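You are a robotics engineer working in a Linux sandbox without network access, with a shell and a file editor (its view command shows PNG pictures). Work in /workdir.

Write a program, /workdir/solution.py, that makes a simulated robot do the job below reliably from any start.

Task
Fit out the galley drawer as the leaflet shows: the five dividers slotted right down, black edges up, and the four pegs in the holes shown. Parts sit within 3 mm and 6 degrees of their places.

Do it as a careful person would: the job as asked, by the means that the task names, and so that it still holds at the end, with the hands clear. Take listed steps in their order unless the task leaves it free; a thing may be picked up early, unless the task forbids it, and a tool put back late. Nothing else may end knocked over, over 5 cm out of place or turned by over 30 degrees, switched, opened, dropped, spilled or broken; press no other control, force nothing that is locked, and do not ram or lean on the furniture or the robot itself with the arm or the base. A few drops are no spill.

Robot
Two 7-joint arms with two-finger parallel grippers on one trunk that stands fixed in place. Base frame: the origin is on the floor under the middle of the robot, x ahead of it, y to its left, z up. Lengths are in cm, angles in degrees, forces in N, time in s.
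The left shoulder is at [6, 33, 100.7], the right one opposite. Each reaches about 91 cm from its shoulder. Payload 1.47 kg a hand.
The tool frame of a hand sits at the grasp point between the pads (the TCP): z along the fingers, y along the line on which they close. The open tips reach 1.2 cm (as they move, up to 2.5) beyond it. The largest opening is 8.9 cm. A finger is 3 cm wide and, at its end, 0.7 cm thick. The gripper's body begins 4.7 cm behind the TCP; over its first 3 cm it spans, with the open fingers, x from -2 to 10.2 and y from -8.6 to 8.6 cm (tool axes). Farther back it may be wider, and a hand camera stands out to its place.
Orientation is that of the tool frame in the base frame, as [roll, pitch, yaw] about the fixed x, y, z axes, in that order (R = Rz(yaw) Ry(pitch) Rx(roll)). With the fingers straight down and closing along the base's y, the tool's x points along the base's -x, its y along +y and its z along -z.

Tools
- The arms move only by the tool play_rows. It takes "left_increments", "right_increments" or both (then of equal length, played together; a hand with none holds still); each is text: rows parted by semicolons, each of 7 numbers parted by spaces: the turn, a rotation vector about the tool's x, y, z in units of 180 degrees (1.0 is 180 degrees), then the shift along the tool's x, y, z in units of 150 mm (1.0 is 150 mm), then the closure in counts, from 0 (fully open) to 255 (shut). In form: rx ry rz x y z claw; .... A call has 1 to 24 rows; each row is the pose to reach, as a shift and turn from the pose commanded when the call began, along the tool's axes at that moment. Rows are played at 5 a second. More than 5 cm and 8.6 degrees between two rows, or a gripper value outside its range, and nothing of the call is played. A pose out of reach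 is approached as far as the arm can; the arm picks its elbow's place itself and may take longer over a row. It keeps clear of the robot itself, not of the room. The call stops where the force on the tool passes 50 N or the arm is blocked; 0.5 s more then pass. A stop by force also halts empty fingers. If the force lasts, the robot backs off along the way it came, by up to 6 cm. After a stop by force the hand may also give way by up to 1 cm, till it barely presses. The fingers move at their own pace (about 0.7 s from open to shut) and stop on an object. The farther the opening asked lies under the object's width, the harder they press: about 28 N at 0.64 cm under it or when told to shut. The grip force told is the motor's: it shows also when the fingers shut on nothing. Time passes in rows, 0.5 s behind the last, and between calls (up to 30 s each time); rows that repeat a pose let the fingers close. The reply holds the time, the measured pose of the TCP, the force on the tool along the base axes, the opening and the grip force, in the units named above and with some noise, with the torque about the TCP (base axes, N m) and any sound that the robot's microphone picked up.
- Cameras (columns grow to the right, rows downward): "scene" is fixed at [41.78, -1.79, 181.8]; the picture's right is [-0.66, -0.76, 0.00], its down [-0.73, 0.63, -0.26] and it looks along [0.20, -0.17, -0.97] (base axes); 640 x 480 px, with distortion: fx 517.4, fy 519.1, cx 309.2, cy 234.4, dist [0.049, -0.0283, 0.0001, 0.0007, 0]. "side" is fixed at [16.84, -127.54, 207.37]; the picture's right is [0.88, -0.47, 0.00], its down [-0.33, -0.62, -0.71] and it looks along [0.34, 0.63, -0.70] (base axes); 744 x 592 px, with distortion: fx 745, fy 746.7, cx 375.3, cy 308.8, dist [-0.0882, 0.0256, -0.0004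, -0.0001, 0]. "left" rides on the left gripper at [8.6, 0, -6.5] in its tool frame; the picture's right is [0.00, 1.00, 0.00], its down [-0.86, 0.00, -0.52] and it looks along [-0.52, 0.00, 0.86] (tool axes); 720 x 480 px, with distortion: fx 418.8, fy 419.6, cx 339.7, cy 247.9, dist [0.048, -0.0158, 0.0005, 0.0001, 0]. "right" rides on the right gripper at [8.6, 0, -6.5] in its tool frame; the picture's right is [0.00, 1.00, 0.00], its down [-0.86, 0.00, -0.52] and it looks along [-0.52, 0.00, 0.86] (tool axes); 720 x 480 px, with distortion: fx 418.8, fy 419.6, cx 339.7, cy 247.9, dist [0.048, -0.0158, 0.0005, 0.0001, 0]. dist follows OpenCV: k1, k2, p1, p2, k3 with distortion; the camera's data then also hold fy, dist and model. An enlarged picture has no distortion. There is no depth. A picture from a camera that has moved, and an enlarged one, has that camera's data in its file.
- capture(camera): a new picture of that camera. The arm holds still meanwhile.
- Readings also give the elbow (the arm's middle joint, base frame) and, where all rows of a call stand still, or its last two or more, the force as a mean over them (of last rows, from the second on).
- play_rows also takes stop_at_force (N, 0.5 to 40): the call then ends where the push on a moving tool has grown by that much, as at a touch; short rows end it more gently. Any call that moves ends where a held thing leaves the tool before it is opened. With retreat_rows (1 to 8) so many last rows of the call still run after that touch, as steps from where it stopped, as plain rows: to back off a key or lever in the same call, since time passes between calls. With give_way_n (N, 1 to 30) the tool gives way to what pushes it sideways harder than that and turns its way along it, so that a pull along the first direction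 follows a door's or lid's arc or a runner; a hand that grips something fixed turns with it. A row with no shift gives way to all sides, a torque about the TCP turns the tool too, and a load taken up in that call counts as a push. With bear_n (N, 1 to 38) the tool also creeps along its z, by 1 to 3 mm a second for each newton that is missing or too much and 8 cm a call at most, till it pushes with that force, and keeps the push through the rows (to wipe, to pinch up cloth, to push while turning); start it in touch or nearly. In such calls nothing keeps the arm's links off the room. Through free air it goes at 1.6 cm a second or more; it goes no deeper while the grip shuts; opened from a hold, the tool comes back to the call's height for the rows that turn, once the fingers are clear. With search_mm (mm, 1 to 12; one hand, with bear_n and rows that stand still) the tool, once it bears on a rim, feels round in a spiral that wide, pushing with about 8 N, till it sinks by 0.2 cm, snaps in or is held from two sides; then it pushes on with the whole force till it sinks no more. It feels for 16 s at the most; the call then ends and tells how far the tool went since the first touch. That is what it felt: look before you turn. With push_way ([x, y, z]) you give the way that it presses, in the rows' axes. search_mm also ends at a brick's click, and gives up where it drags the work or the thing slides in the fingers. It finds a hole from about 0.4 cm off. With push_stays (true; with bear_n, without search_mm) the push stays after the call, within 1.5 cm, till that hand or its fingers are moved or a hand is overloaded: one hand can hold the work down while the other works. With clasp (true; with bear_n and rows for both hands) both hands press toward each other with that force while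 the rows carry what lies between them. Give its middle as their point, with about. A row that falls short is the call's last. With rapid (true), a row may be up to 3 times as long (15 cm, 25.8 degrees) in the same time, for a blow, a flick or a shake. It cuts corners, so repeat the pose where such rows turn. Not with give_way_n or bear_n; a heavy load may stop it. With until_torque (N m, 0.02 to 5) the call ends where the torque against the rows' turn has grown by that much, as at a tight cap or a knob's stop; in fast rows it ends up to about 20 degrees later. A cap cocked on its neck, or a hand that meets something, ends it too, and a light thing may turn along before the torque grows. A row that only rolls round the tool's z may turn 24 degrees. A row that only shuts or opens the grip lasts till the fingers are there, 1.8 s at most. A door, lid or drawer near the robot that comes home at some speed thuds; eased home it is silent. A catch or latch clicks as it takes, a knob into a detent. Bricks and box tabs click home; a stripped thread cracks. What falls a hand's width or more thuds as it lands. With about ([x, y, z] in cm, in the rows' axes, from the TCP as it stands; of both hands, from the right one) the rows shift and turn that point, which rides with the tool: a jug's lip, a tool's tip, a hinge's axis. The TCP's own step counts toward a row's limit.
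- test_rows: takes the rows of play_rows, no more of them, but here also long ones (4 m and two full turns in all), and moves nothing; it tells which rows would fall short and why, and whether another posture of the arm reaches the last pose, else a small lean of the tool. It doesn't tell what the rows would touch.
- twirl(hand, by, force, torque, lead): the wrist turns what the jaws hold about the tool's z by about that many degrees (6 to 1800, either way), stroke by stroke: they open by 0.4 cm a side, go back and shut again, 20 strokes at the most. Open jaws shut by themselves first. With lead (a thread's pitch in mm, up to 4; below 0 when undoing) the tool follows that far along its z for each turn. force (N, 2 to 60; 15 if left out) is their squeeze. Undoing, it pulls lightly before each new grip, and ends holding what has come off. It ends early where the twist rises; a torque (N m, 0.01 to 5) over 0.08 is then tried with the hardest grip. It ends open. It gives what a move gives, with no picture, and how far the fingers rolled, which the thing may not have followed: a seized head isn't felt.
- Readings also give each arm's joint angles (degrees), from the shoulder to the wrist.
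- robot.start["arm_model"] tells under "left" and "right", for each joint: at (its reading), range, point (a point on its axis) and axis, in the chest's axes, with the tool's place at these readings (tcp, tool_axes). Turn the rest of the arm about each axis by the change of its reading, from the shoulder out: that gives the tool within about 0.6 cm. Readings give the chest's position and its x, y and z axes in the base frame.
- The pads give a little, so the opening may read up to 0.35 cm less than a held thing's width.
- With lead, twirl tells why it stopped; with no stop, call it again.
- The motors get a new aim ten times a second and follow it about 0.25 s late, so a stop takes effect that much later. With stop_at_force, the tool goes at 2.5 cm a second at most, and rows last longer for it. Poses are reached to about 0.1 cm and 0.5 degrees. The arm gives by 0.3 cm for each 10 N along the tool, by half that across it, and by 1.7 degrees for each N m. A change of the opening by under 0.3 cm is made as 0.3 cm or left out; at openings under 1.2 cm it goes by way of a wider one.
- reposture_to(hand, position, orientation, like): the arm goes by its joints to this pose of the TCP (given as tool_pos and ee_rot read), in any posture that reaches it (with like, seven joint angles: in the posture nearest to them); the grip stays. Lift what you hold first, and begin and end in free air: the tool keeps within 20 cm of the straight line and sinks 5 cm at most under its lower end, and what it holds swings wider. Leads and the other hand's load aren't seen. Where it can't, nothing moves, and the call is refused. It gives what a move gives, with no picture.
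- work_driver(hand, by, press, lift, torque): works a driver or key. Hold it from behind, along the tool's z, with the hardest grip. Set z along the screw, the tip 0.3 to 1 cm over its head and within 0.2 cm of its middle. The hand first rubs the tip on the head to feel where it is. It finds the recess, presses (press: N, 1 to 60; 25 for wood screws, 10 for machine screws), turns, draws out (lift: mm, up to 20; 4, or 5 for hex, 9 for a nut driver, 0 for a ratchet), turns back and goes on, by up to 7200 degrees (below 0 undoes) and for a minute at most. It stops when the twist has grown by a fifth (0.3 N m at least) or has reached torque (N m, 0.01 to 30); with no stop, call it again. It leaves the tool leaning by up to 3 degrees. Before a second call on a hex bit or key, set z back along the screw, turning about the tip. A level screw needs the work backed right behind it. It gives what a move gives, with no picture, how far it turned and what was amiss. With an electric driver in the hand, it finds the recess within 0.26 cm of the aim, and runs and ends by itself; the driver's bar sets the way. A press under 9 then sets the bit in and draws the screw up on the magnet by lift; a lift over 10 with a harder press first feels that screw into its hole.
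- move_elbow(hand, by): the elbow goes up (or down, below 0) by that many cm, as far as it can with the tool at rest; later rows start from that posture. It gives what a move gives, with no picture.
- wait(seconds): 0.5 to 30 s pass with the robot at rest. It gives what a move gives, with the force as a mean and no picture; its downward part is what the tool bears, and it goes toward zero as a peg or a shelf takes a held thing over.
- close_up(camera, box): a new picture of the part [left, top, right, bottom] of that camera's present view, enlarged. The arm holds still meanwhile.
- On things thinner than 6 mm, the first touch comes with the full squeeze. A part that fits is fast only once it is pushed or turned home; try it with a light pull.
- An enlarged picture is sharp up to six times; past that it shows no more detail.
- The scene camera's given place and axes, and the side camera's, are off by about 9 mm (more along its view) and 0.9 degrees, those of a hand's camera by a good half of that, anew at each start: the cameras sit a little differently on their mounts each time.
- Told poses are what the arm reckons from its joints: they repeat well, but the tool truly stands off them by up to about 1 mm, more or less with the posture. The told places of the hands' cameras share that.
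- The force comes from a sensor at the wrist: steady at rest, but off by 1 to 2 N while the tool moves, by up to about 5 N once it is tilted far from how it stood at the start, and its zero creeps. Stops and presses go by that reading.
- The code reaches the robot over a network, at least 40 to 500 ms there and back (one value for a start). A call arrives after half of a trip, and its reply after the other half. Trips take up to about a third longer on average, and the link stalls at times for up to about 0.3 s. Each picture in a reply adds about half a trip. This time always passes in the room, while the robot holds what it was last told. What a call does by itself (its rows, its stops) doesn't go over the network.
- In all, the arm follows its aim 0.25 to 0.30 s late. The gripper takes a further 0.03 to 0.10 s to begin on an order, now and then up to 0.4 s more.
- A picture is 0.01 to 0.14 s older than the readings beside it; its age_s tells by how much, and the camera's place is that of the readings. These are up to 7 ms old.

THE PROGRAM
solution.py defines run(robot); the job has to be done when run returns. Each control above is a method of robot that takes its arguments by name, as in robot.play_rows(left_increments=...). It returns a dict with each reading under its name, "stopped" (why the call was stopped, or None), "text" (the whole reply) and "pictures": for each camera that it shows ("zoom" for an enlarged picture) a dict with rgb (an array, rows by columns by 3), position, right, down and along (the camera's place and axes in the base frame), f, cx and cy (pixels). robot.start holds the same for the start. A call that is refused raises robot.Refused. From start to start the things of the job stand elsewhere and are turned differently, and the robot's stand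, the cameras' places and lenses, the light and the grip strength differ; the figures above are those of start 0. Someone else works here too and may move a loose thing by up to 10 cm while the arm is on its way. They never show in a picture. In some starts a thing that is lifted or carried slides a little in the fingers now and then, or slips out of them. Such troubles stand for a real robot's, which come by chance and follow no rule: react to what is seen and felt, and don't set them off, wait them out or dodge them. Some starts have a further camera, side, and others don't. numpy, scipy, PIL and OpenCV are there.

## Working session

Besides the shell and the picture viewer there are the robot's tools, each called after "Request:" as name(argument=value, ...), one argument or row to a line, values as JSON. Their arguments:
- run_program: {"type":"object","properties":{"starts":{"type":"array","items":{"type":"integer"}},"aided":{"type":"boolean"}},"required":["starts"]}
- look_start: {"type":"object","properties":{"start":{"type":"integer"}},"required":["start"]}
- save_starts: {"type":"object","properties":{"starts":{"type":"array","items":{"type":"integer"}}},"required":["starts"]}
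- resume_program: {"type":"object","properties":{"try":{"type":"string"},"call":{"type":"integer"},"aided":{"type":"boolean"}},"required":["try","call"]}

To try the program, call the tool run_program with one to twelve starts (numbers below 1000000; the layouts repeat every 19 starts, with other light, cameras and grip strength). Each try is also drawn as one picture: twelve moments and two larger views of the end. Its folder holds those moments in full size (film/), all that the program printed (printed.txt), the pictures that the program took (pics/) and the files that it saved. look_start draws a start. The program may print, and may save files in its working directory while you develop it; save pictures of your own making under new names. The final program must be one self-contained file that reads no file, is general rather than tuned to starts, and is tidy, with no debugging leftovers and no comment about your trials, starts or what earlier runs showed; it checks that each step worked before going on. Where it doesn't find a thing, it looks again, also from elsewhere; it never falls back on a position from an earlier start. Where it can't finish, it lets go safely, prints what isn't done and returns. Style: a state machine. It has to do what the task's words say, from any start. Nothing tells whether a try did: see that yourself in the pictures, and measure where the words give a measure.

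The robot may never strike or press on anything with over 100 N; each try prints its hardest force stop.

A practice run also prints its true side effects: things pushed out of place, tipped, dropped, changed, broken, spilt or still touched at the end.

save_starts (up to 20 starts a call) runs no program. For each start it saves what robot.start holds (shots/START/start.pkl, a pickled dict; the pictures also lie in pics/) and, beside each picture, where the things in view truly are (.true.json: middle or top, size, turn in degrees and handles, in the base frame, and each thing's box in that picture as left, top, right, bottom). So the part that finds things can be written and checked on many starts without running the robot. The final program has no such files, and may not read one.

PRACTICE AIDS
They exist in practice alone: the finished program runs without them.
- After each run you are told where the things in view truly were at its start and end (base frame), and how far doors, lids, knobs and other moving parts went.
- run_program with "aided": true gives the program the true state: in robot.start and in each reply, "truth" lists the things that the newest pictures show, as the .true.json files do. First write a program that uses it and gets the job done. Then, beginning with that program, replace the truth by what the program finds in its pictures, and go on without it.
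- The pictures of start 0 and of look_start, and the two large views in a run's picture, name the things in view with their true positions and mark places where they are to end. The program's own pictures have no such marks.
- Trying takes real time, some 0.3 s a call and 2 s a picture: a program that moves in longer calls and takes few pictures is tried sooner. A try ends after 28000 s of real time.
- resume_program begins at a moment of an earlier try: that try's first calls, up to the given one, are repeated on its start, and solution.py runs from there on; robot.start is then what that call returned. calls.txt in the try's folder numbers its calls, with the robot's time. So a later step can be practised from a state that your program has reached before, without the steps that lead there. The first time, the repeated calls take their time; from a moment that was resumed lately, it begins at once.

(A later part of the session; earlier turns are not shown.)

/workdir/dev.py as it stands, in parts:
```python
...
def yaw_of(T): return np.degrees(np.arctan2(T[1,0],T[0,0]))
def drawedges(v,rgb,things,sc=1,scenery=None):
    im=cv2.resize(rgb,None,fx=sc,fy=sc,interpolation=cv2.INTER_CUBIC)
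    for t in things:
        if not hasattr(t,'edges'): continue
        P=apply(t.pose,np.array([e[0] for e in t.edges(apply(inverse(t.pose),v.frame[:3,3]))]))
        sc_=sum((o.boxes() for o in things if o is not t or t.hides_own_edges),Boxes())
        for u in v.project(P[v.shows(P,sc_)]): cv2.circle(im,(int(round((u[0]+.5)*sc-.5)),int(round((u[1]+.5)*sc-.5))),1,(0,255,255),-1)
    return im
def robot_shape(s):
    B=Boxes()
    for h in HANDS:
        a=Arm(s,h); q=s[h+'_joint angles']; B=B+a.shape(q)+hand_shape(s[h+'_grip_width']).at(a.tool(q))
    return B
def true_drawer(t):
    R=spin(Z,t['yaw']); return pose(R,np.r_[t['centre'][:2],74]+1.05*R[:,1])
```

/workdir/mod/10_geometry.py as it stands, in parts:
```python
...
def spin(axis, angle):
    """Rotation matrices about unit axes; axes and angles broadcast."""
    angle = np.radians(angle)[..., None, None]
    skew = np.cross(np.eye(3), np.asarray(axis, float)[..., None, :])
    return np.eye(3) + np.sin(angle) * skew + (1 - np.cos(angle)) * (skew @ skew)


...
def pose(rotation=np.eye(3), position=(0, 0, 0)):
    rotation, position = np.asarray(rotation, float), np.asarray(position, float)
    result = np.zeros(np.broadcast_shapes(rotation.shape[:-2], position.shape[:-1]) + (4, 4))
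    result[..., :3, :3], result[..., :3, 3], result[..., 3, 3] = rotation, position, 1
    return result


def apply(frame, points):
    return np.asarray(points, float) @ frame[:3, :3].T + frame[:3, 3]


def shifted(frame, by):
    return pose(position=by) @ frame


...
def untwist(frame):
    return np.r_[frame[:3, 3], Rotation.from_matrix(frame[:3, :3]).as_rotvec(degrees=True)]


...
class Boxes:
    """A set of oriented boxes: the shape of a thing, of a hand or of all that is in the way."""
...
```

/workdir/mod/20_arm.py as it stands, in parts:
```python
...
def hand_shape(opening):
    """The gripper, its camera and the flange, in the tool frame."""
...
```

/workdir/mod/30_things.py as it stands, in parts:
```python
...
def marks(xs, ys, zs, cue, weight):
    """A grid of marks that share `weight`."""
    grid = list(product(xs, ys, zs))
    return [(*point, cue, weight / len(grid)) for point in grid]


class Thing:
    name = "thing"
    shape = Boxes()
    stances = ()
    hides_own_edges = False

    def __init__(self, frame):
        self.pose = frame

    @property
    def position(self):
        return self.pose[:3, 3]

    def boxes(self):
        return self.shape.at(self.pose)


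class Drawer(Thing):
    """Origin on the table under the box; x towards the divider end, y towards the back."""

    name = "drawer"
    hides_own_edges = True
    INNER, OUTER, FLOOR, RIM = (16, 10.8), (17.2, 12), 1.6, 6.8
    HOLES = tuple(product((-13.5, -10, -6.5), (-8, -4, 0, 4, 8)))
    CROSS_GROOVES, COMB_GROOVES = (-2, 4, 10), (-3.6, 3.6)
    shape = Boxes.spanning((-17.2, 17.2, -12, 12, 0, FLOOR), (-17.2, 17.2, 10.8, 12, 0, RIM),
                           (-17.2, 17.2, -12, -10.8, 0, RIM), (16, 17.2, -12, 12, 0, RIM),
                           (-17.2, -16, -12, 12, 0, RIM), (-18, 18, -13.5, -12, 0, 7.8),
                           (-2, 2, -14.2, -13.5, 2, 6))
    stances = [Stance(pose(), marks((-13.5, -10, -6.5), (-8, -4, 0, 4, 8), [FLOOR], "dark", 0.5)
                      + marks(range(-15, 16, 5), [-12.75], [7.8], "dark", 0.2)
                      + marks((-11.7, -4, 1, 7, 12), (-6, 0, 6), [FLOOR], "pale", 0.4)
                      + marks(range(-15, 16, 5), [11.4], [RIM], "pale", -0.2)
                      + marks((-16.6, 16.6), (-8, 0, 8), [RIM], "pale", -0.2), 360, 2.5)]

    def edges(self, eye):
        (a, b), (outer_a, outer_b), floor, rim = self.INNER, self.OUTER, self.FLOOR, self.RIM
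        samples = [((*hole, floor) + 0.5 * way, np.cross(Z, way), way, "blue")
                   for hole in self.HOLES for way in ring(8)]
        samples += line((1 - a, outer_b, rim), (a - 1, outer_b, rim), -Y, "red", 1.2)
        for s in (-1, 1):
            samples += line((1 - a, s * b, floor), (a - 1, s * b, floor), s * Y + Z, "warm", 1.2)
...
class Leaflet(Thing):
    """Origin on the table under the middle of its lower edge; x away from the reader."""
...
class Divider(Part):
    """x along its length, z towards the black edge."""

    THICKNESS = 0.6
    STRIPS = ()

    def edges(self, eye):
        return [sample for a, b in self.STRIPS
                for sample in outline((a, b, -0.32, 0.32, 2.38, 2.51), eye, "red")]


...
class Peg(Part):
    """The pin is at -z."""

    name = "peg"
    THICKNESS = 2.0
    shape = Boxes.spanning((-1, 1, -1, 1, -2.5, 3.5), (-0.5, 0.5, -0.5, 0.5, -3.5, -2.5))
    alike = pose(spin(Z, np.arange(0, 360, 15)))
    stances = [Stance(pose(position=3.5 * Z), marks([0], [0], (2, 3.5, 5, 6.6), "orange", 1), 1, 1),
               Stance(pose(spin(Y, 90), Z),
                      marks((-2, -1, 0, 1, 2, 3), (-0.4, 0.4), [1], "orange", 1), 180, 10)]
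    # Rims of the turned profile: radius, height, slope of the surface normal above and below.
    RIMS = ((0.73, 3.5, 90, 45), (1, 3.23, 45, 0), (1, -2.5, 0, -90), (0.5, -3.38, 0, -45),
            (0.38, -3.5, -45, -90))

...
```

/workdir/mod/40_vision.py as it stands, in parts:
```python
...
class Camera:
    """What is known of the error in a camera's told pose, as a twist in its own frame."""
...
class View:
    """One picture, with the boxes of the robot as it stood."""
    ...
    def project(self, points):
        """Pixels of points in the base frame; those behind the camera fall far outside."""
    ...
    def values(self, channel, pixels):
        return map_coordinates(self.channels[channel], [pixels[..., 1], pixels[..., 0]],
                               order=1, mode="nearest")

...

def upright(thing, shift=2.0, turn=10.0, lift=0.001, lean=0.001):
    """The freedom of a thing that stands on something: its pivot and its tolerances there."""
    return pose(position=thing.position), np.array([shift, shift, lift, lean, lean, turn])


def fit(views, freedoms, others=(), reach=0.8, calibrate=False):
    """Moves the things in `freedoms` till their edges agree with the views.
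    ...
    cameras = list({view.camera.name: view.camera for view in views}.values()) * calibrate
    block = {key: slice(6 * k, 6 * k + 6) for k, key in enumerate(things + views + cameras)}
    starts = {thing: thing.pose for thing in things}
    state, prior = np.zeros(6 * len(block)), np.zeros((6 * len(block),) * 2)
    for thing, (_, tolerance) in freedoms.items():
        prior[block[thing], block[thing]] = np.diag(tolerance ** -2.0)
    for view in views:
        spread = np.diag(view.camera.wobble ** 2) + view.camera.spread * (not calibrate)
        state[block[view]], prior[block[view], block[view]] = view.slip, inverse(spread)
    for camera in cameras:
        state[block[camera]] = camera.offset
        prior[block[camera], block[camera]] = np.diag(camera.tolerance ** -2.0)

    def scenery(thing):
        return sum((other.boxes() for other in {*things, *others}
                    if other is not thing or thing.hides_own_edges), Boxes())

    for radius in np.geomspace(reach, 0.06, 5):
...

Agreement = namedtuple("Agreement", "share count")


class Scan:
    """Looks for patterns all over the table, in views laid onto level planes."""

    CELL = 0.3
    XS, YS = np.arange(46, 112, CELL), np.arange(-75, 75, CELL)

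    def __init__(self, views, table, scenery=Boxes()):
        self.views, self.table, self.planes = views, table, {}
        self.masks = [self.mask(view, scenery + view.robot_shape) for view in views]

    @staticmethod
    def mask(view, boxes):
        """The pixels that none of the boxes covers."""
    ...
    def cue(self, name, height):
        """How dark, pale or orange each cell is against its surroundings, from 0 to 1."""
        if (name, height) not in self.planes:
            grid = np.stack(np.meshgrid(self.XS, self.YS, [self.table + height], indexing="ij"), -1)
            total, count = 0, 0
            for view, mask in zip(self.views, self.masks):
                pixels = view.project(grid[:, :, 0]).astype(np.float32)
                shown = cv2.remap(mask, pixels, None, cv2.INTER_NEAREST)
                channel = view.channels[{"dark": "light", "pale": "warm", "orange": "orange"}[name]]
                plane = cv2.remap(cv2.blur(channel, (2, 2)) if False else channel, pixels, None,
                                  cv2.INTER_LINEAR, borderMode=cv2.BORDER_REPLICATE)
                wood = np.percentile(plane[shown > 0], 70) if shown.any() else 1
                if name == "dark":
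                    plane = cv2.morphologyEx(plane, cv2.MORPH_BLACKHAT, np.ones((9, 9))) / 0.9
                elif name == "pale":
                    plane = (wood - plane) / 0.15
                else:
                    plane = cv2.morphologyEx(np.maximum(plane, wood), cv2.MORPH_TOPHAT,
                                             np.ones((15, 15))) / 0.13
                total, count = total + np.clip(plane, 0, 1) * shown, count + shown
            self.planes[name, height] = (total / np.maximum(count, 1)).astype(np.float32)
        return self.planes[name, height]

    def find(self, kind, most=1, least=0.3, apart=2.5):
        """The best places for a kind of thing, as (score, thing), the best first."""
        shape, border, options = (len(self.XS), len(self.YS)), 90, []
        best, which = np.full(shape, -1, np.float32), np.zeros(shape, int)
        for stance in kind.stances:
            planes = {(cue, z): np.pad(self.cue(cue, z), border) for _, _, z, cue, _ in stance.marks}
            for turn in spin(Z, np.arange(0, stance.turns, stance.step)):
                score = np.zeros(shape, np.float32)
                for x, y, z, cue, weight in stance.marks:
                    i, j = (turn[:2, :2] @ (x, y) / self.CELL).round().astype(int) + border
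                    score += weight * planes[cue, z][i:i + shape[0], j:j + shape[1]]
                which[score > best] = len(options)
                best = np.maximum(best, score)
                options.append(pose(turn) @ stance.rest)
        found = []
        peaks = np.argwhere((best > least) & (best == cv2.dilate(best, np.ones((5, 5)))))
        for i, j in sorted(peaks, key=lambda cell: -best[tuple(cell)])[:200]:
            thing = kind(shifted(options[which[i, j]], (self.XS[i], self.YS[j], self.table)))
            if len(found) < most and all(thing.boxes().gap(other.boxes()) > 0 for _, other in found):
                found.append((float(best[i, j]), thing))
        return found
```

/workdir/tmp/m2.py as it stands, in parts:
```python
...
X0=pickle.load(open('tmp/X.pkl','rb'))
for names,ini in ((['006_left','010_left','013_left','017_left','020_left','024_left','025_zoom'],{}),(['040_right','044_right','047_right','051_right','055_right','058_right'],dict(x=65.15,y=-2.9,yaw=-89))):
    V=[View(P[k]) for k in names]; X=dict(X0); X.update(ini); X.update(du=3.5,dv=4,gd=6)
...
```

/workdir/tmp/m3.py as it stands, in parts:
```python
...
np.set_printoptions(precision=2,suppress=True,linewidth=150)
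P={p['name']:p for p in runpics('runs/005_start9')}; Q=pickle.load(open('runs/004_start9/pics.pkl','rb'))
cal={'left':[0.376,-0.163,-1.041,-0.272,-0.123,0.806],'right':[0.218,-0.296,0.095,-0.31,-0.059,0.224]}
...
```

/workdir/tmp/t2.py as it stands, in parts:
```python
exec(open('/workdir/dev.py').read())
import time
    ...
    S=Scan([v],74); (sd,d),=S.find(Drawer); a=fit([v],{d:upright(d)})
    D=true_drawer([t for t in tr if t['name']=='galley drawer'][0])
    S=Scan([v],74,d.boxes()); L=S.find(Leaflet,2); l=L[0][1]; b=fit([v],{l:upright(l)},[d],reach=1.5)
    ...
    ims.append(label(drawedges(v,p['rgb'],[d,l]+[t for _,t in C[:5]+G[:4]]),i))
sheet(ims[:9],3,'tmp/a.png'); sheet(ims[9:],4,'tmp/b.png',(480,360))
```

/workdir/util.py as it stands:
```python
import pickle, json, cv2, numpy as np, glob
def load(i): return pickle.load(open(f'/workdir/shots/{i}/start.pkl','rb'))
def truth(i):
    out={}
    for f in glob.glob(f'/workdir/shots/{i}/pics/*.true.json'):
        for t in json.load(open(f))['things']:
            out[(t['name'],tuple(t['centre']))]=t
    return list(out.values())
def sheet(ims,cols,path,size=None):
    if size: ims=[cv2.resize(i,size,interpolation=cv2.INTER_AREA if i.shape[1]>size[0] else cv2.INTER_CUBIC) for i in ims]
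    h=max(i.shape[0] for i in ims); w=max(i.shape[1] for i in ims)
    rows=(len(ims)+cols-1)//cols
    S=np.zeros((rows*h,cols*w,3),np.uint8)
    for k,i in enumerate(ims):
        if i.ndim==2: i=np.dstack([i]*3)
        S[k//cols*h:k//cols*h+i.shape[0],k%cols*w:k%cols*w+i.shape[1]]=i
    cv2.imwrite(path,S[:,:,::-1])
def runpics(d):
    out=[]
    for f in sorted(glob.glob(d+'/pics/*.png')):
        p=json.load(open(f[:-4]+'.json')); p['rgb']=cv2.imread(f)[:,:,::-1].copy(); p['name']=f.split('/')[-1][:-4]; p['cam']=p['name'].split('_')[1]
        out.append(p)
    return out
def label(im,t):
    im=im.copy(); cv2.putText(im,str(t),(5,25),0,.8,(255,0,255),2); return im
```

View /workdir/tmp/a.png

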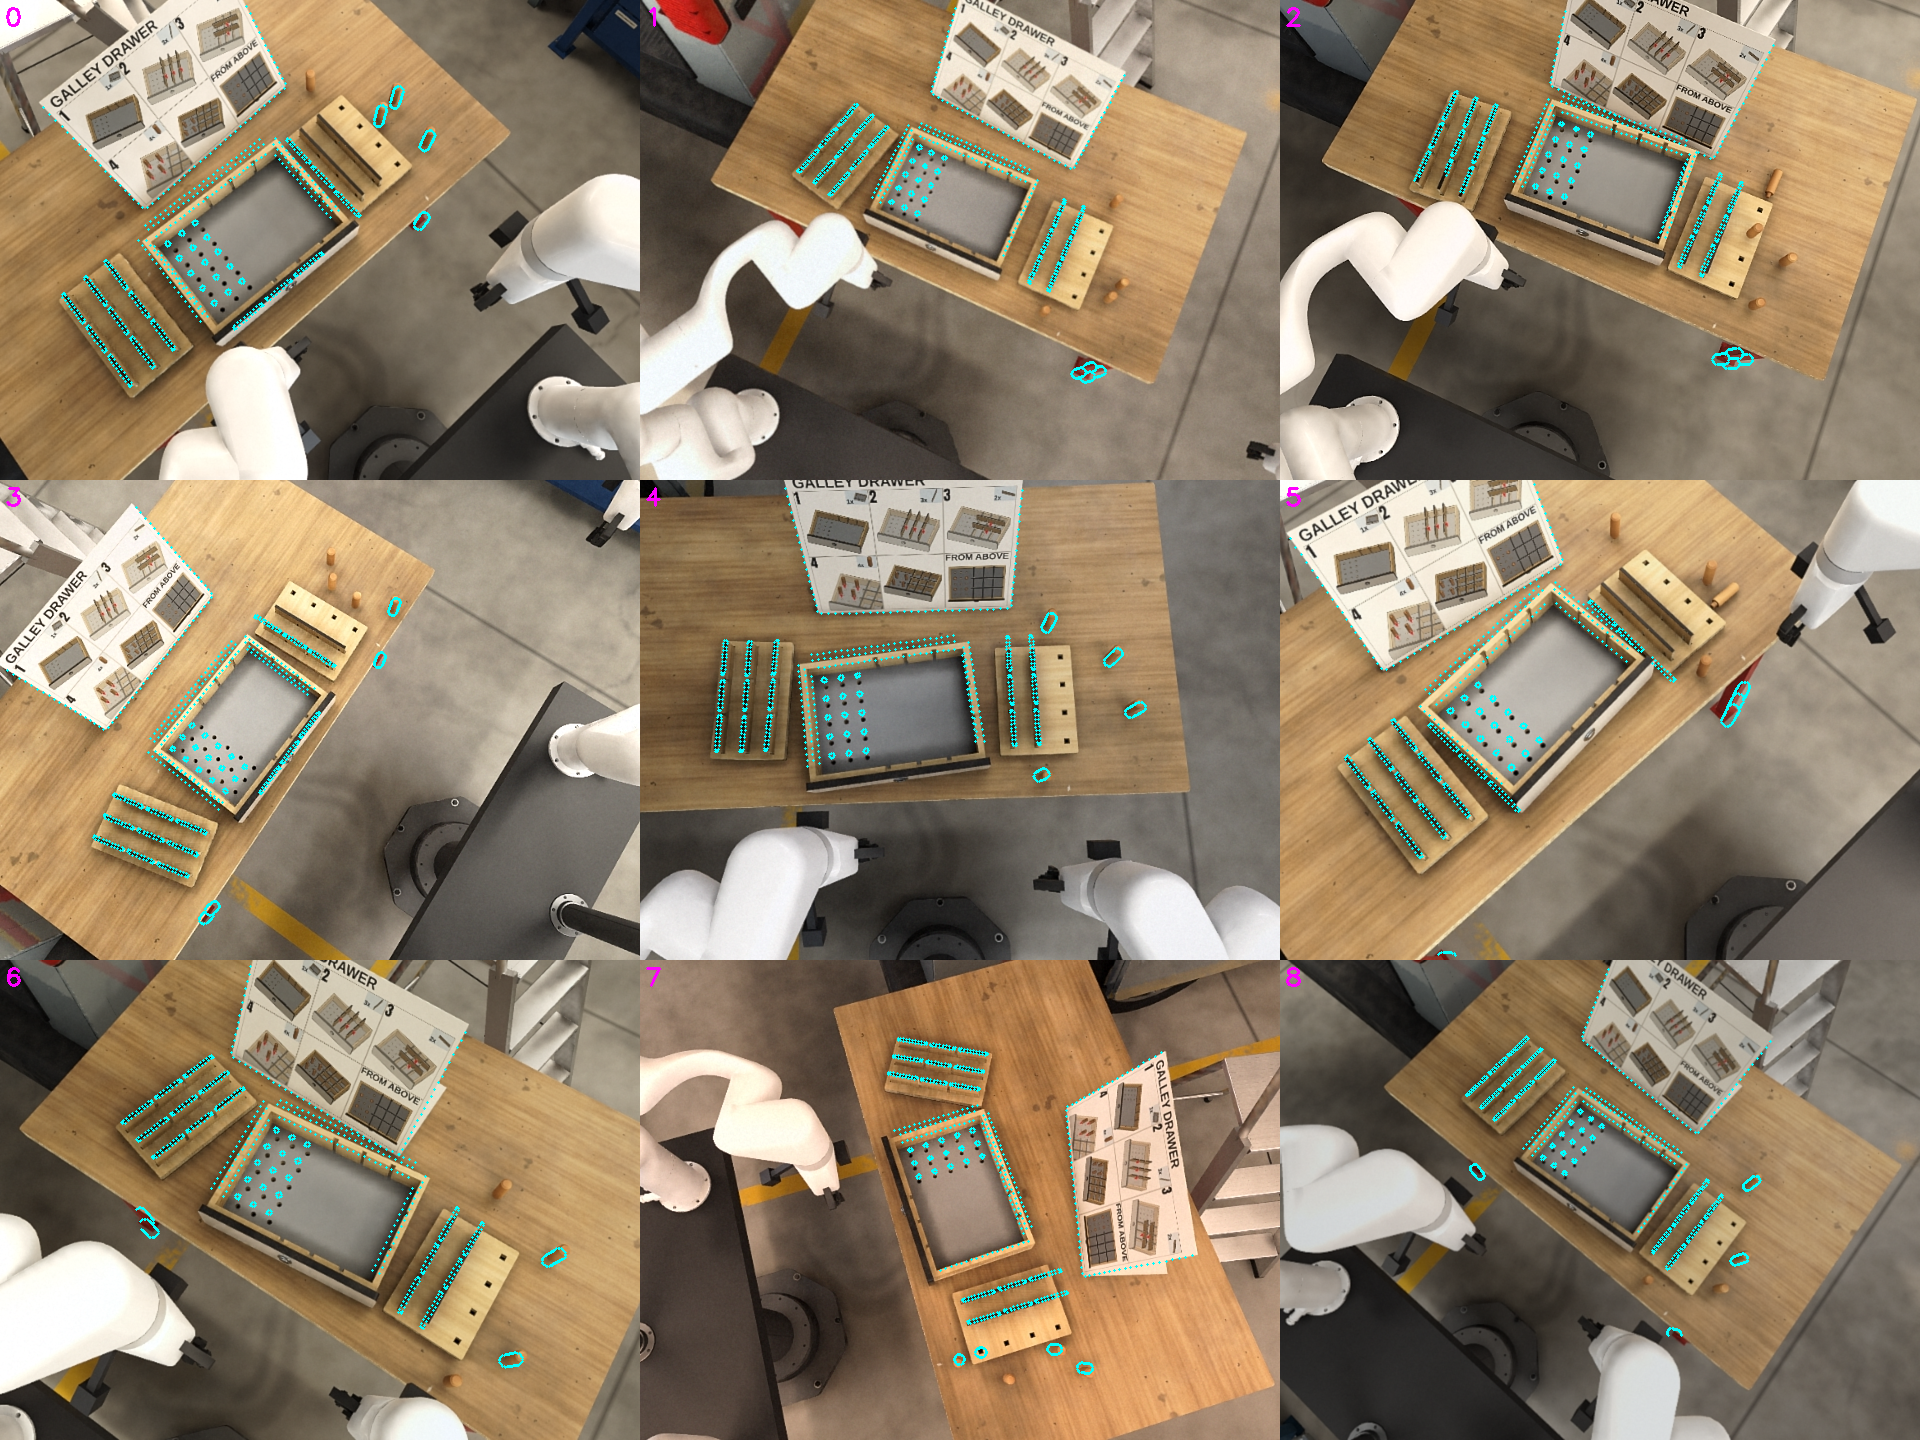

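```bash
cd /workdir && cat > tmp/t3.py <<'EOF'
exec(open('/workdir/dev.py').read())
import time
s=load(9); tr=truth(9); P={p['name']:p for p in runpics('runs/005_start9')}
cams={c:Camera(c) for c in('left','right','scene','side')}
def mk(n,cam=None):
    p=P[n]; cam=cam or p['cam']; 
    if cam in HANDS:
        v=View(cams[cam],p,Boxes()); v.robot_shape=hand_shape(8.88).at(v.told@inverse(CAMERA_MOUNT))
    else: v=View(cams[cam],p,robot_shape(s))
    return v
names=['000_scene','000_side','006_left','010_left','013_left','017_left','020_left','040_right','044_right','047_right','051_right']
V=[mk(n) for n in names]; d=None; keep=[]
for n,v in zip(names,V):
    r=Scan([v],74).find(Drawer); sc,t=r[0]; a=fit([v],{t:upright(t)})[t]
    print(n,round(sc,2),a,t.position,yaw_of(t.pose))
    if d is None: d=t
    else: v.slip=untwist(inverse(v.told)@d.pose@inverse(t.pose)@v.frame)
    if a.share>.6: keep.append(v)
t0=time.time(); print(fit(keep,{d:upright(d,5,10,.5,.05)},reach=.3,calibrate=True),time.time()-t0)
D=true_drawer([t for t in tr if t['name']=='galley drawer'][0]); print(d.position,yaw_of(d.pose),D[:3,3],yaw_of(D))
for c in cams.values(): print(c.name,c.offset,np.sqrt(np.diag(c.spread)))
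for v in keep: print(v.slip)
S=Scan(V[:2],74,d.boxes()); l=S.find(Leaflet)[0][1]
print(fit(V[:2]+V[2:],{l:upright(l,2,10,1,5),d:upright(d)},reach=1.)); print(untwist(l.pose), Rotation.from_matrix(l.pose[:3,:3]).as_euler('xyz',degrees=True))
pickle.dump({c:(k.offset,k.spread) for c,k in cams.items()},open('tmp/cams9.pkl','wb'))
sheet([drawedges(v,P[n]['rgb'],[d,l]) for n,v in zip(names,V)][:6],3,'tmp/a.png',(660,480))
Z9=pickle.load(open('runs/003_start9/zooms.pkl','rb')); v=View(cams['scene'],Z9['leaf'],Boxes())
yy,zz=np.meshgrid(np.arange(22,-22,-.04),np.arange(31,-1,-.04)); G=apply(l.pose@Leaflet.SHEET,np.stack([0*yy,yy,zz],-1))
cv2.imwrite('tmp/b.png',cv2.remap(Z9['leaf']['rgb'],v.project(G).astype(np.float32),None,cv2.INTER_CUBIC)[:,:,::-1])
EOF
python tmp/t3.py
```

```text
000_scene 0.98 Agreement(share=0.9457627118644067, count=279) [71.12 -3.2  74.  ] -90.65080496810172
000_side 0.74 Agreement(share=0.9727272727272728, count=214) [68.81 -3.43 74.  ] -90.99463233196249
006_left 0.78 Agreement(share=0.5170068027210885, count=152) [72.85 -2.19 74.  ] -89.81903351003773
010_left 0.8 Agreement(share=0.9557522123893806, count=216) [68.94 -2.07 74.  ] -89.91914382229973
013_left 0.83 Agreement(share=0.9548872180451128, count=127) [69.4  -2.54 74.  ] -89.86765491425231
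017_left 0.82 Agreement(share=0.9473684210526315, count=108) [69.29 -2.93 74.  ] -89.87312346100475
020_left 0.81 Agreement(share=0.24581005586592178, count=44) [69.11 -2.27 74.  ] -90.24188388280106
040_right 0.81 Agreement(share=0.9676375404530745, count=299) [64.83 -2.93 74.  ] -88.90663057256833
044_right 0.72 Agreement(share=0.5638297872340425, count=159) [68.96 -2.59 74.  ] -88.93524580549338
047_right 0.76 Agreement(share=0.6218181818181818, count=171) [68.78 -3.02 74.  ] -88.97596058551537
051_right 0.77 Agreement(share=0.5513307984790875, count=145) [68.96 -3.18 74.  ] -88.96989999116849
{<__main__.Drawer object at 0x7fa76f420050>: Agreement(share=0.8648052902277737, count=1177)} 0.3120760917663574
[68.71 -2.22 77.61] -89.5767507109856 [68.85 -2.72 74.  ] -91.0
left [ 0.41 -1.05 -4.63 -0.19 -0.4  -0.12] [0.17 0.19 0.38 0.17 0.25 0.48]
right [ 0.55 -3.11 -3.55 -0.77 -0.47  0.41] [0.16 0.15 0.4  0.18 0.19 0.49]
scene [ 0.3   1.1  -5.04  0.24 -1.   -0.86] [0.7  0.87 0.42 0.45 0.37 0.5 ]
side [ 1.27 -2.24 -3.23 -0.04 -0.97 -0.9 ] [0.73 0.43 0.35 0.17 0.43 0.36]
[ 0.  0. -0.  0. -0. -0.]
[ 0. -0. -0. -0. -0. -0.]
[-0.16 -0.12  0.1   0.13 -0.22 -0.09]
[ 0.02  0.08 -0.06 -0.08  0.01  0.03]
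[ 0.14  0.03 -0.08 -0.05  0.2   0.06]
[ 0.4  -0.55 -0.14  0.7   0.52  0.24]
[-0.39  0.52  0.1  -0.72 -0.53 -0.23]
{<__main__.Leaflet object at 0x7fa76fdebe00>: Agreement(share=0.19090909090909092, count=21), <__main__.Drawer object at 0x7fa76f420050>: Agreement(share=0.647444913267698, count=1381)}
[ 64.36 -73.05  73.07   0.94   1.82  87.2 ] [ 1.75  0.61 87.22]
```

View /workdir/tmp/b.png

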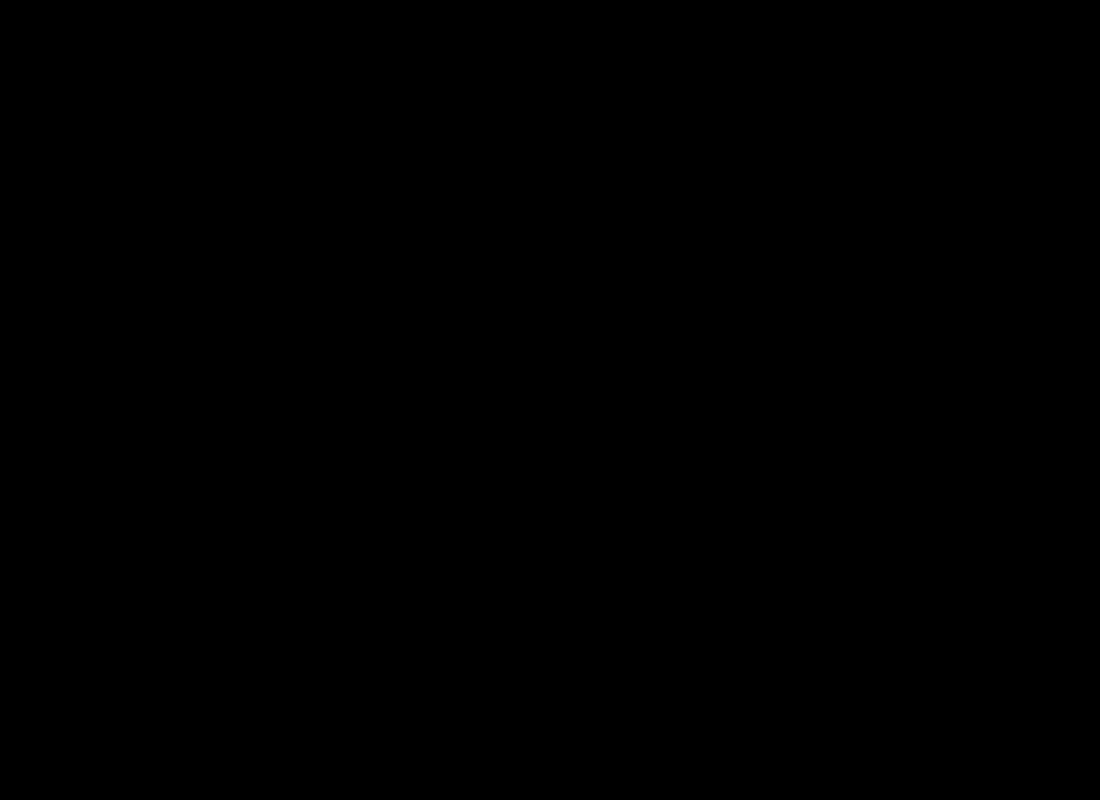

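```bash
cd /workdir && python - <<'EOF'
import re
p='mod/40_vision.py'; s=open(p).read()
a=s.index('    def find(self, kind')
s=s[:a]+'''    def candidates(self, kind, most, least=0.3):
        """The likeliest places for a kind of thing, the best first."""
        shape, border, options = (len(self.XS), len(self.YS)), 90, []
        best, which = np.full(shape, -1, np.float32), np.zeros(shape, int)
        for stance in kind.stances:
            planes = {(cue, z): np.pad(self.cue(cue, z), border)
                      for _, _, z, cue, _ in stance.marks}
            for turn in spin(Z, np.arange(0, stance.turns, stance.step)):
                score = np.zeros(shape, np.float32)
                for x, y, z, cue, weight in stance.marks:
                    i, j = (turn[:2, :2] @ (x, y) / self.CELL).round().astype(int) + border
                    score += weight * planes[cue, z][i:i + shape[0], j:j + shape[1]]
                which[score > best] = len(options)
                best = np.maximum(best, score)
                options.append(pose(turn) @ stance.rest)
        best = cv2.GaussianBlur(best, (0, 0), 0.6)
        found = []
        peaks = np.argwhere((best > least) & (best == cv2.dilate(best, np.ones((7, 7)))))
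        for i, j in sorted(peaks, key=lambda cell: -best[tuple(cell)]):
            thing = kind(shifted(options[which[i, j]], (self.XS[i], self.YS[j], self.table)))
            thing.score=best[i,j]
            if all(length(thing.position - other.position) > 1.5 for other in found):
                found.append(thing)
            if len(found) == most:
                break
        return found


def search(kind, views, table, known=(), tries=6, reach=0.8):
    """Things of a kind that the views show, apart from each other; the surest first."""
    for view in views:
        view.slip = np.zeros(6)
    candidates = Scan(views, table, joined(known)).candidates(kind, tries)
    for thing in candidates:
        thing.agreement = fit(views, {thing: thing.freedom()}, known, reach)[thing]
    found = []
    for thing in sorted(candidates, key=lambda thing: -thing.agreement.worth):
        if thing.agreement.good and thing.boxes().gap(joined(found)) > -0.2:
            found.append(thing)
    return found


'''
s=s.replace('''Agreement = namedtuple("Agreement", "share count")
''','''class Agreement(namedtuple("Agreement", "share count")):
    """How many of a thing's visible edge samples lie on edges in the pictures."""

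    @property
    def good(self):
        return self.share > 0.55 and self.count >= 12

    @property
    def worth(self):
        return self.share * self.count / (self.count + 10)
''')
s=s.replace('''def upright(thing, shift=2.0, turn=10.0, lift=0.001, lean=0.001):
    """The freedom of a thing that stands on something: its pivot and its tolerances there."""
    return pose(position=thing.position), np.array([shift, shift, lift, lean, lean, turn])


''','')
s=s.replace('''        state[block[view]], prior[block[view], block[view]] = view.slip, inverse(spread)
''','''        view.slip = view.slip * calibrate
        state[block[view]], prior[block[view], block[view]] = view.slip, inverse(spread)
''')
s=s.replace('''        return sum((other.boxes() for other in {*things, *others}
                    if other is not thing or thing.hides_own_edges), Boxes())
''','''        return joined(other for other in {*things, *others}
                      if other is not thing or thing.hides_own_edges)
''')
s=s.replace('''cv2.remap(cv2.blur(channel, (2, 2)) if False else channel, pixels, None,
                                  cv2.INTER_LINEAR, borderMode=cv2.BORDER_REPLICATE)''','''cv2.remap(channel, pixels, None, cv2.INTER_LINEAR,
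                                  borderMode=cv2.BORDER_REPLICATE)''')
s=s.replace("np.arange(46, 112, CELL), np.arange(-75, 75, CELL)","np.arange(46, 112, CELL), np.arange(-72, 72, CELL)")
open(p,'w').write(s)
p='mod/30_things.py'; s=open(p).read()
s=s.replace('''    hides_own_edges = False

''','''    hides_own_edges = False
    PLAY = (0.001, 0.001)

''',1)
s=s.replace('''        return self.shape.at(self.pose)

''','''        return self.shape.at(self.pose)

    def freedom(self, play=None):
        """How it may stand off its supposed pose: a pivot, and tolerances of a twist there."""
        lift, lean = play or self.PLAY
        return pose(position=self.position), np.array([2, 2, lift, lean, lean, 10])


def joined(things):
    return sum((thing.boxes() for thing in things), Boxes())

''',1)
s=s.replace('''                      + marks((-11.7, -4, 1, 7, 12), (-6, 0, 6), [FLOOR], "pale", 0.4)
                      + marks(range(-15, 16, 5), [11.4], [RIM], "pale", -0.2)
''','''                      + marks((-14.8, -4, 5, 14.5), (-9.4, 2, 9.4), [FLOOR], "pale", 0.4)
                      + marks(range(-15, 16, 6), (-11.4, 11.4), [RIM], "pale", -0.3)
''')
s=s.replace('''    name = "peg"
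''','''    name = "peg"
    PLAY = (0.6, 8)
''').replace('''    THICKNESS = 0.6
''','''    THICKNESS = 0.6
    PLAY = (0.05, 0.3)
''')
open(p,'w').write(s)
s=open('tmp/t3.py').read()
s=s.replace("r=Scan([v],74).find(Drawer); sc,t=r[0]; a=fit([v],{t:upright(t)})[t]","t=search(Drawer,[v],74,reach=1.2)[0]; sc=t.score; a=fit([v],{t:t.freedom()})[t]")
s=s.replace("upright(d,5,10,.5,.05)","d.freedom((.5,.05))").replace("S=Scan(V[:2],74,d.boxes()); l=S.find(Leaflet)[0][1]","l=search(Leaflet,V[:1],74,[d],reach=1.5)[0]").replace("upright(l,2,10,1,5)","l.freedom((1,5))").replace("upright(d)","d.freedom()")
open('tmp/t3.py','w').write(s)
EOF
python tmp/t3.py
```

```text
000_scene 0.91 Agreement(share=0.9491525423728814, count=280) [71.44 -2.99 74.  ] -90.61959344635672
000_side 0.66 Agreement(share=0.9727272727272728, count=214) [68.8  -3.45 74.  ] -91.00334672858975
006_left 0.64 Agreement(share=0.959349593495935, count=236) [68.87 -2.21 74.  ] -89.77995332882999
010_left 0.71 Agreement(share=0.9557522123893806, count=216) [68.93 -2.04 74.  ] -89.91259154470471
013_left 0.65 Agreement(share=0.9541984732824428, count=125) [69.41 -2.53 74.  ] -89.85152406659108
017_left 0.63 Agreement(share=0.9473684210526315, count=108) [69.28 -2.93 74.  ] -89.87388272354417Traceback (most recent call last):
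  File "/workdir/tmp/t3.py", line 14, in <module>
    t=search(Drawer,[v],74,reach=1.2)[0]; sc=t.score; a=fit([v],{t:t.freedom()})[t]
      ~~~~~~~~~~~~~~~~~~~~~~~~~~~~~~~^^^
IndexError: list index out of range
```

View /workdir/tmp/b.png

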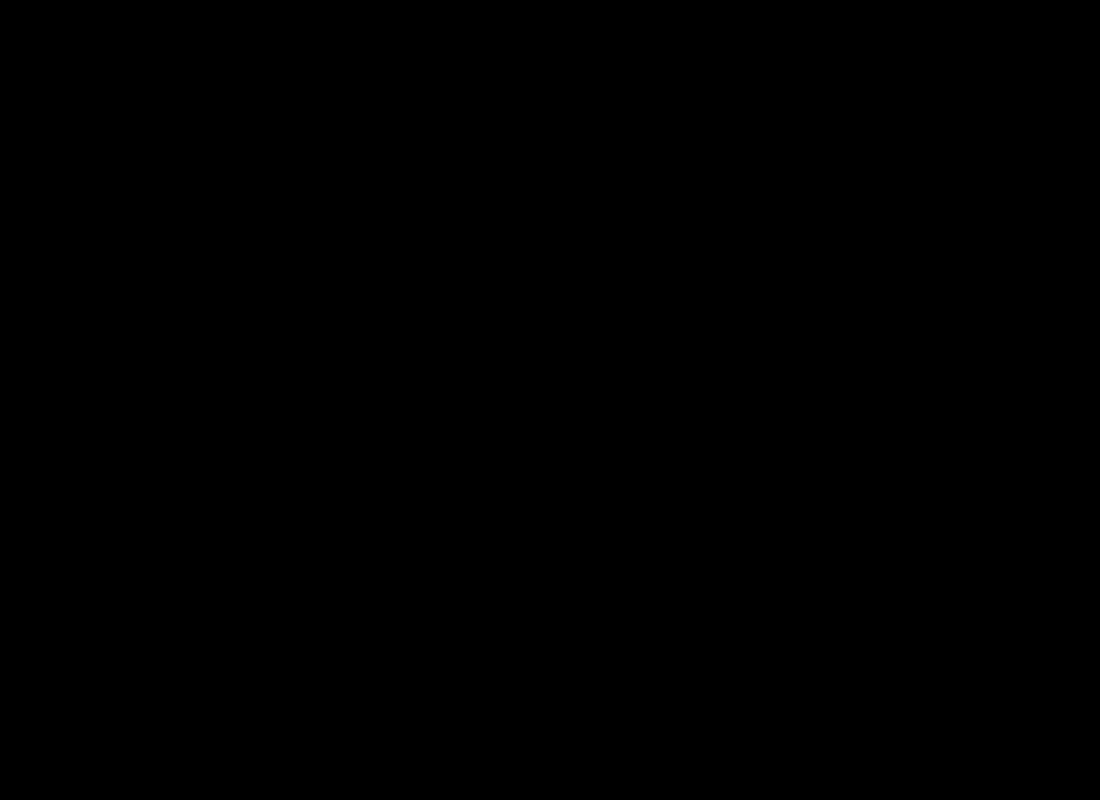

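```bash
cd /workdir && cat > tmp/t4.py <<'EOF'
exec(open('/workdir/tmp/t3.py').read().split("V=[mk")[0])
ims=[]
for n in ['020_left','044_right','047_right','051_right']:
    v=mk(n); t=Scan([v],74).candidates(Drawer,1)[0]; ims.append(label(drawedges(v,P[n]['rgb'],[t]),n))
    T=t.pose
    for reach in(.5,.8,1.2,2):
        t.pose=T; a=fit([v],{t:t.freedom()},reach=reach)[t]; print(n,reach,a,t.position,v.slip)
    ims.append(drawedges(v,P[n]['rgb'],[t]))
sheet(ims[:6],2,'tmp/a.png')
EOF
python tmp/t4.py
```

```text
020_left 0.5 Agreement(share=0.22905027932960895, count=41) [69.15 -2.27 74.  ] [ 0.01  0.15 -0.41  0.59  0.61  0.23]
020_left 0.8 Agreement(share=0.25139664804469275, count=45) [68.97 -2.2  74.  ] [ 0.01  0.17 -0.49  0.3   0.49  0.19]
020_left 1.2 Agreement(share=0.15083798882681565, count=27) [69.31 -2.19 74.  ] [ 0.02  0.18 -0.47  0.76  0.36  0.13]
020_left 2 Agreement(share=0.24157303370786518, count=43) [69.1 -2.2 74. ] [ 0.01  0.16 -0.45  0.48  0.49  0.18]
044_right 0.5 Agreement(share=0.9724409448818898, count=247) [64.97 -2.7  74.  ] [ 0.02 -0.04 -0.12 -0.26 -0.13  0.05]
044_right 0.8 Agreement(share=0.9724409448818898, count=247) [64.97 -2.7  74.  ] [ 0.02 -0.04 -0.12 -0.26 -0.13  0.05]
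044_right 1.2 Agreement(share=0.9724409448818898, count=247) [64.97 -2.7  74.  ] [ 0.02 -0.04 -0.12 -0.26 -0.13  0.05]
044_right 2 Agreement(share=0.9724409448818898, count=247) [64.97 -2.7  74.  ] [ 0.02 -0.04 -0.12 -0.26 -0.13  0.05]
047_right 0.5 Agreement(share=0.9735849056603774, count=258) [64.85 -3.1  74.  ] [ 0.01 -0.04 -0.14 -0.28 -0.09  0.03]
047_right 0.8 Agreement(share=0.9735849056603774, count=258) [64.85 -3.1  74.  ] [ 0.01 -0.04 -0.14 -0.28 -0.09  0.03]
047_right 1.2 Agreement(share=0.9735849056603774, count=258) [64.85 -3.1  74.  ] [ 0.01 -0.04 -0.14 -0.28 -0.09  0.03]
047_right 2 Agreement(share=0.9735849056603774, count=258) [64.85 -3.1  74.  ] [ 0.01 -0.04 -0.14 -0.28 -0.09  0.03]
051_right 0.5 Agreement(share=0.9846743295019157, count=257) [64.99 -3.28 74.  ] [ 0.01 -0.06 -0.18 -0.35 -0.12  0.04]
051_right 0.8 Agreement(share=0.9846743295019157, count=257) [64.99 -3.28 74.  ] [ 0.01 -0.06 -0.18 -0.35 -0.12  0.04]
051_right 1.2 Agreement(share=0.9846743295019157, count=257) [64.99 -3.28 74.  ] [ 0.01 -0.06 -0.18 -0.35 -0.12  0.04]
051_right 2 Agreement(share=0.9846743295019157, count=257) [64.99 -3.28 74.  ] [ 0.01 -0.06 -0.18 -0.35 -0.12  0.04]
```

View /workdir/tmp/a.png

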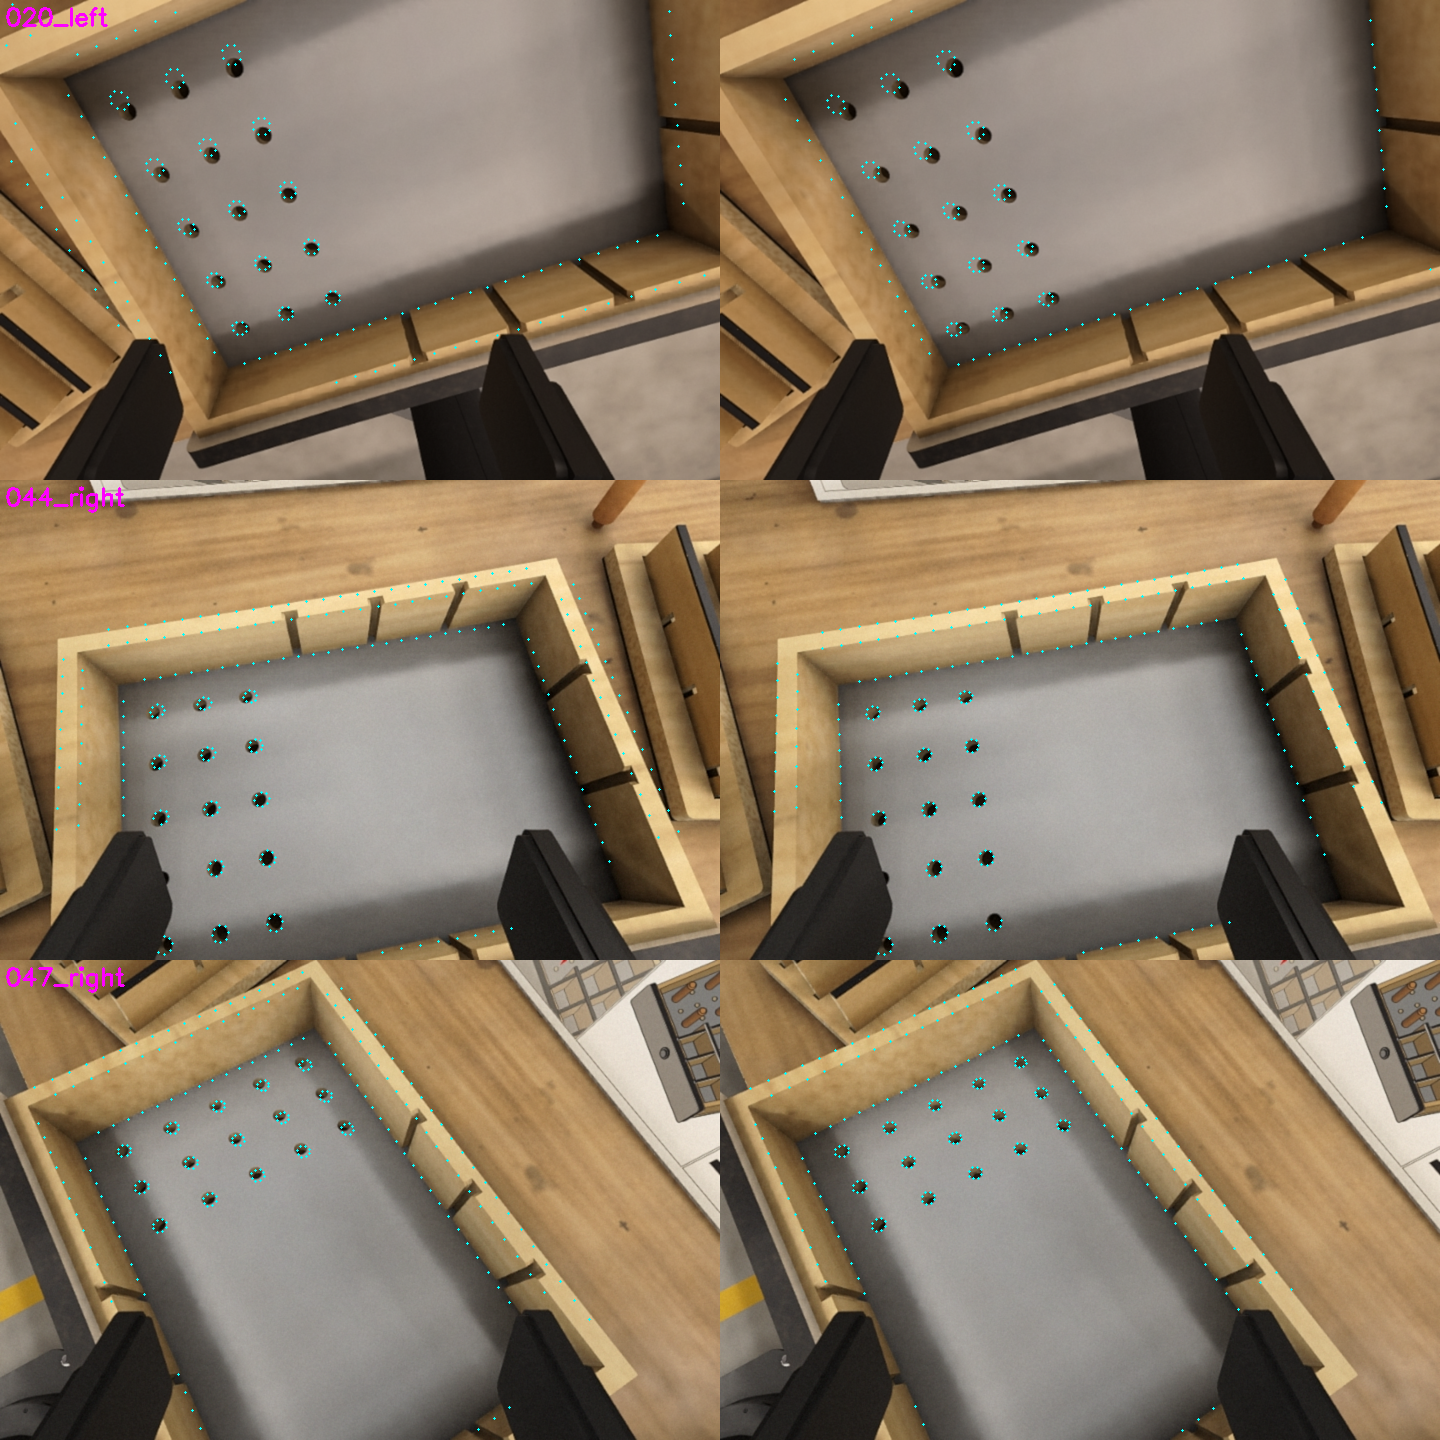

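```bash
cd /workdir && sed -i "s/^names=.*/names=['000_scene','000_side','006_left','010_left','013_left','017_left']/" tmp/t3.py && cat >> tmp/t3.py <<'EOF'
V2=[mk(n) for n in ['040_right','044_right','047_right','051_right','055_right']]; d2=None
for v in V2:
    t=search(Drawer,[v],74,reach=1.2)[0]; fit([v],{t:t.freedom()})
    if d2 is None: d2=t
    else: v.slip=untwist(inverse(v.told)@d2.pose@inverse(t.pose)@v.frame)
print(fit(V2,{d2:d2.freedom((.5,.05))},reach=.3,calibrate=True),d2.position,cams['right'].offset,np.sqrt(np.diag(cams['right'].spread)))
pickle.dump({c:(k.offset,k.spread) for c,k in cams.items()},open('tmp/cams9.pkl','wb'))
EOF
python tmp/t3.py
```

```text
000_scene 0.91 Agreement(share=0.9491525423728814, count=280) [71.44 -2.99 74.  ] -90.61959344635672
000_side 0.66 Agreement(share=0.9727272727272728, count=214) [68.8  -3.45 74.  ] -91.00334672858975
006_left 0.64 Agreement(share=0.959349593495935, count=236) [68.87 -2.21 74.  ] -89.77995332882999
010_left 0.71 Agreement(share=0.9557522123893806, count=216) [68.93 -2.04 74.  ] -89.91259154470471
013_left 0.65 Agreement(share=0.9541984732824428, count=125) [69.41 -2.53 74.  ] -89.85152406659108
017_left 0.63 Agreement(share=0.9473684210526315, count=108) [69.28 -2.93 74.  ] -89.87388272354417
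{<__main__.Drawer object at 0x7f3b81df3e00>: Agreement(share=0.9637345679012346, count=1249)} 0.3386716842651367
[68.83 -2.62 73.76] -90.49966411506654 [68.85 -2.72 74.  ] -91.0
left [ 0.4  -0.09 -0.92 -0.22 -0.16  0.72] [0.12 0.14 0.35 0.13 0.17 0.46]
right [0. 0. 0. 0. 0. 0.] [0.5 0.5 0.5 0.5 0.5 0.5]
scene [ 0.19  1.49 -1.29  0.09 -0.74  0.02] [0.7  0.89 0.37 0.46 0.37 0.48]
side [ 0.34  0.27 -0.81 -0.16 -0.38 -0.3 ] [0.7  0.4  0.33 0.17 0.41 0.35]
[ 0.  0. -0.  0. -0.  0.]
[ 0.  0. -0. -0. -0. -0.]
[-0.01 -0.03  0.02  0.03  0.01  0.01]
[ 0.01  0.03  0.03 -0.03 -0.01 -0.01]
[ 0.01  0.01 -0.02 -0.02  0.01  0.03]
[-0.01 -0.01 -0.04  0.01 -0.01 -0.  ]
{<__main__.Leaflet object at 0x7f3b81df3cb0>: Agreement(share=0.9704433497536946, count=197), <__main__.Drawer object at 0x7f3b81df3e00>: Agreement(share=0.9488768396591789, count=1225)}
[93.87 -5.64 74.17 -0.18 -0.33 -4.13] [-0.17 -0.33 -4.13]
{<__main__.Drawer object at 0x7f3b814bc3b0>: Agreement(share=0.9735714285714285, count=1363)} [65.17 -2.96 73.95] [ 0.21 -0.28 -0.01 -0.28 -0.07  0.21] [0.09 0.09 0.19 0.11 0.1  0.25]
```

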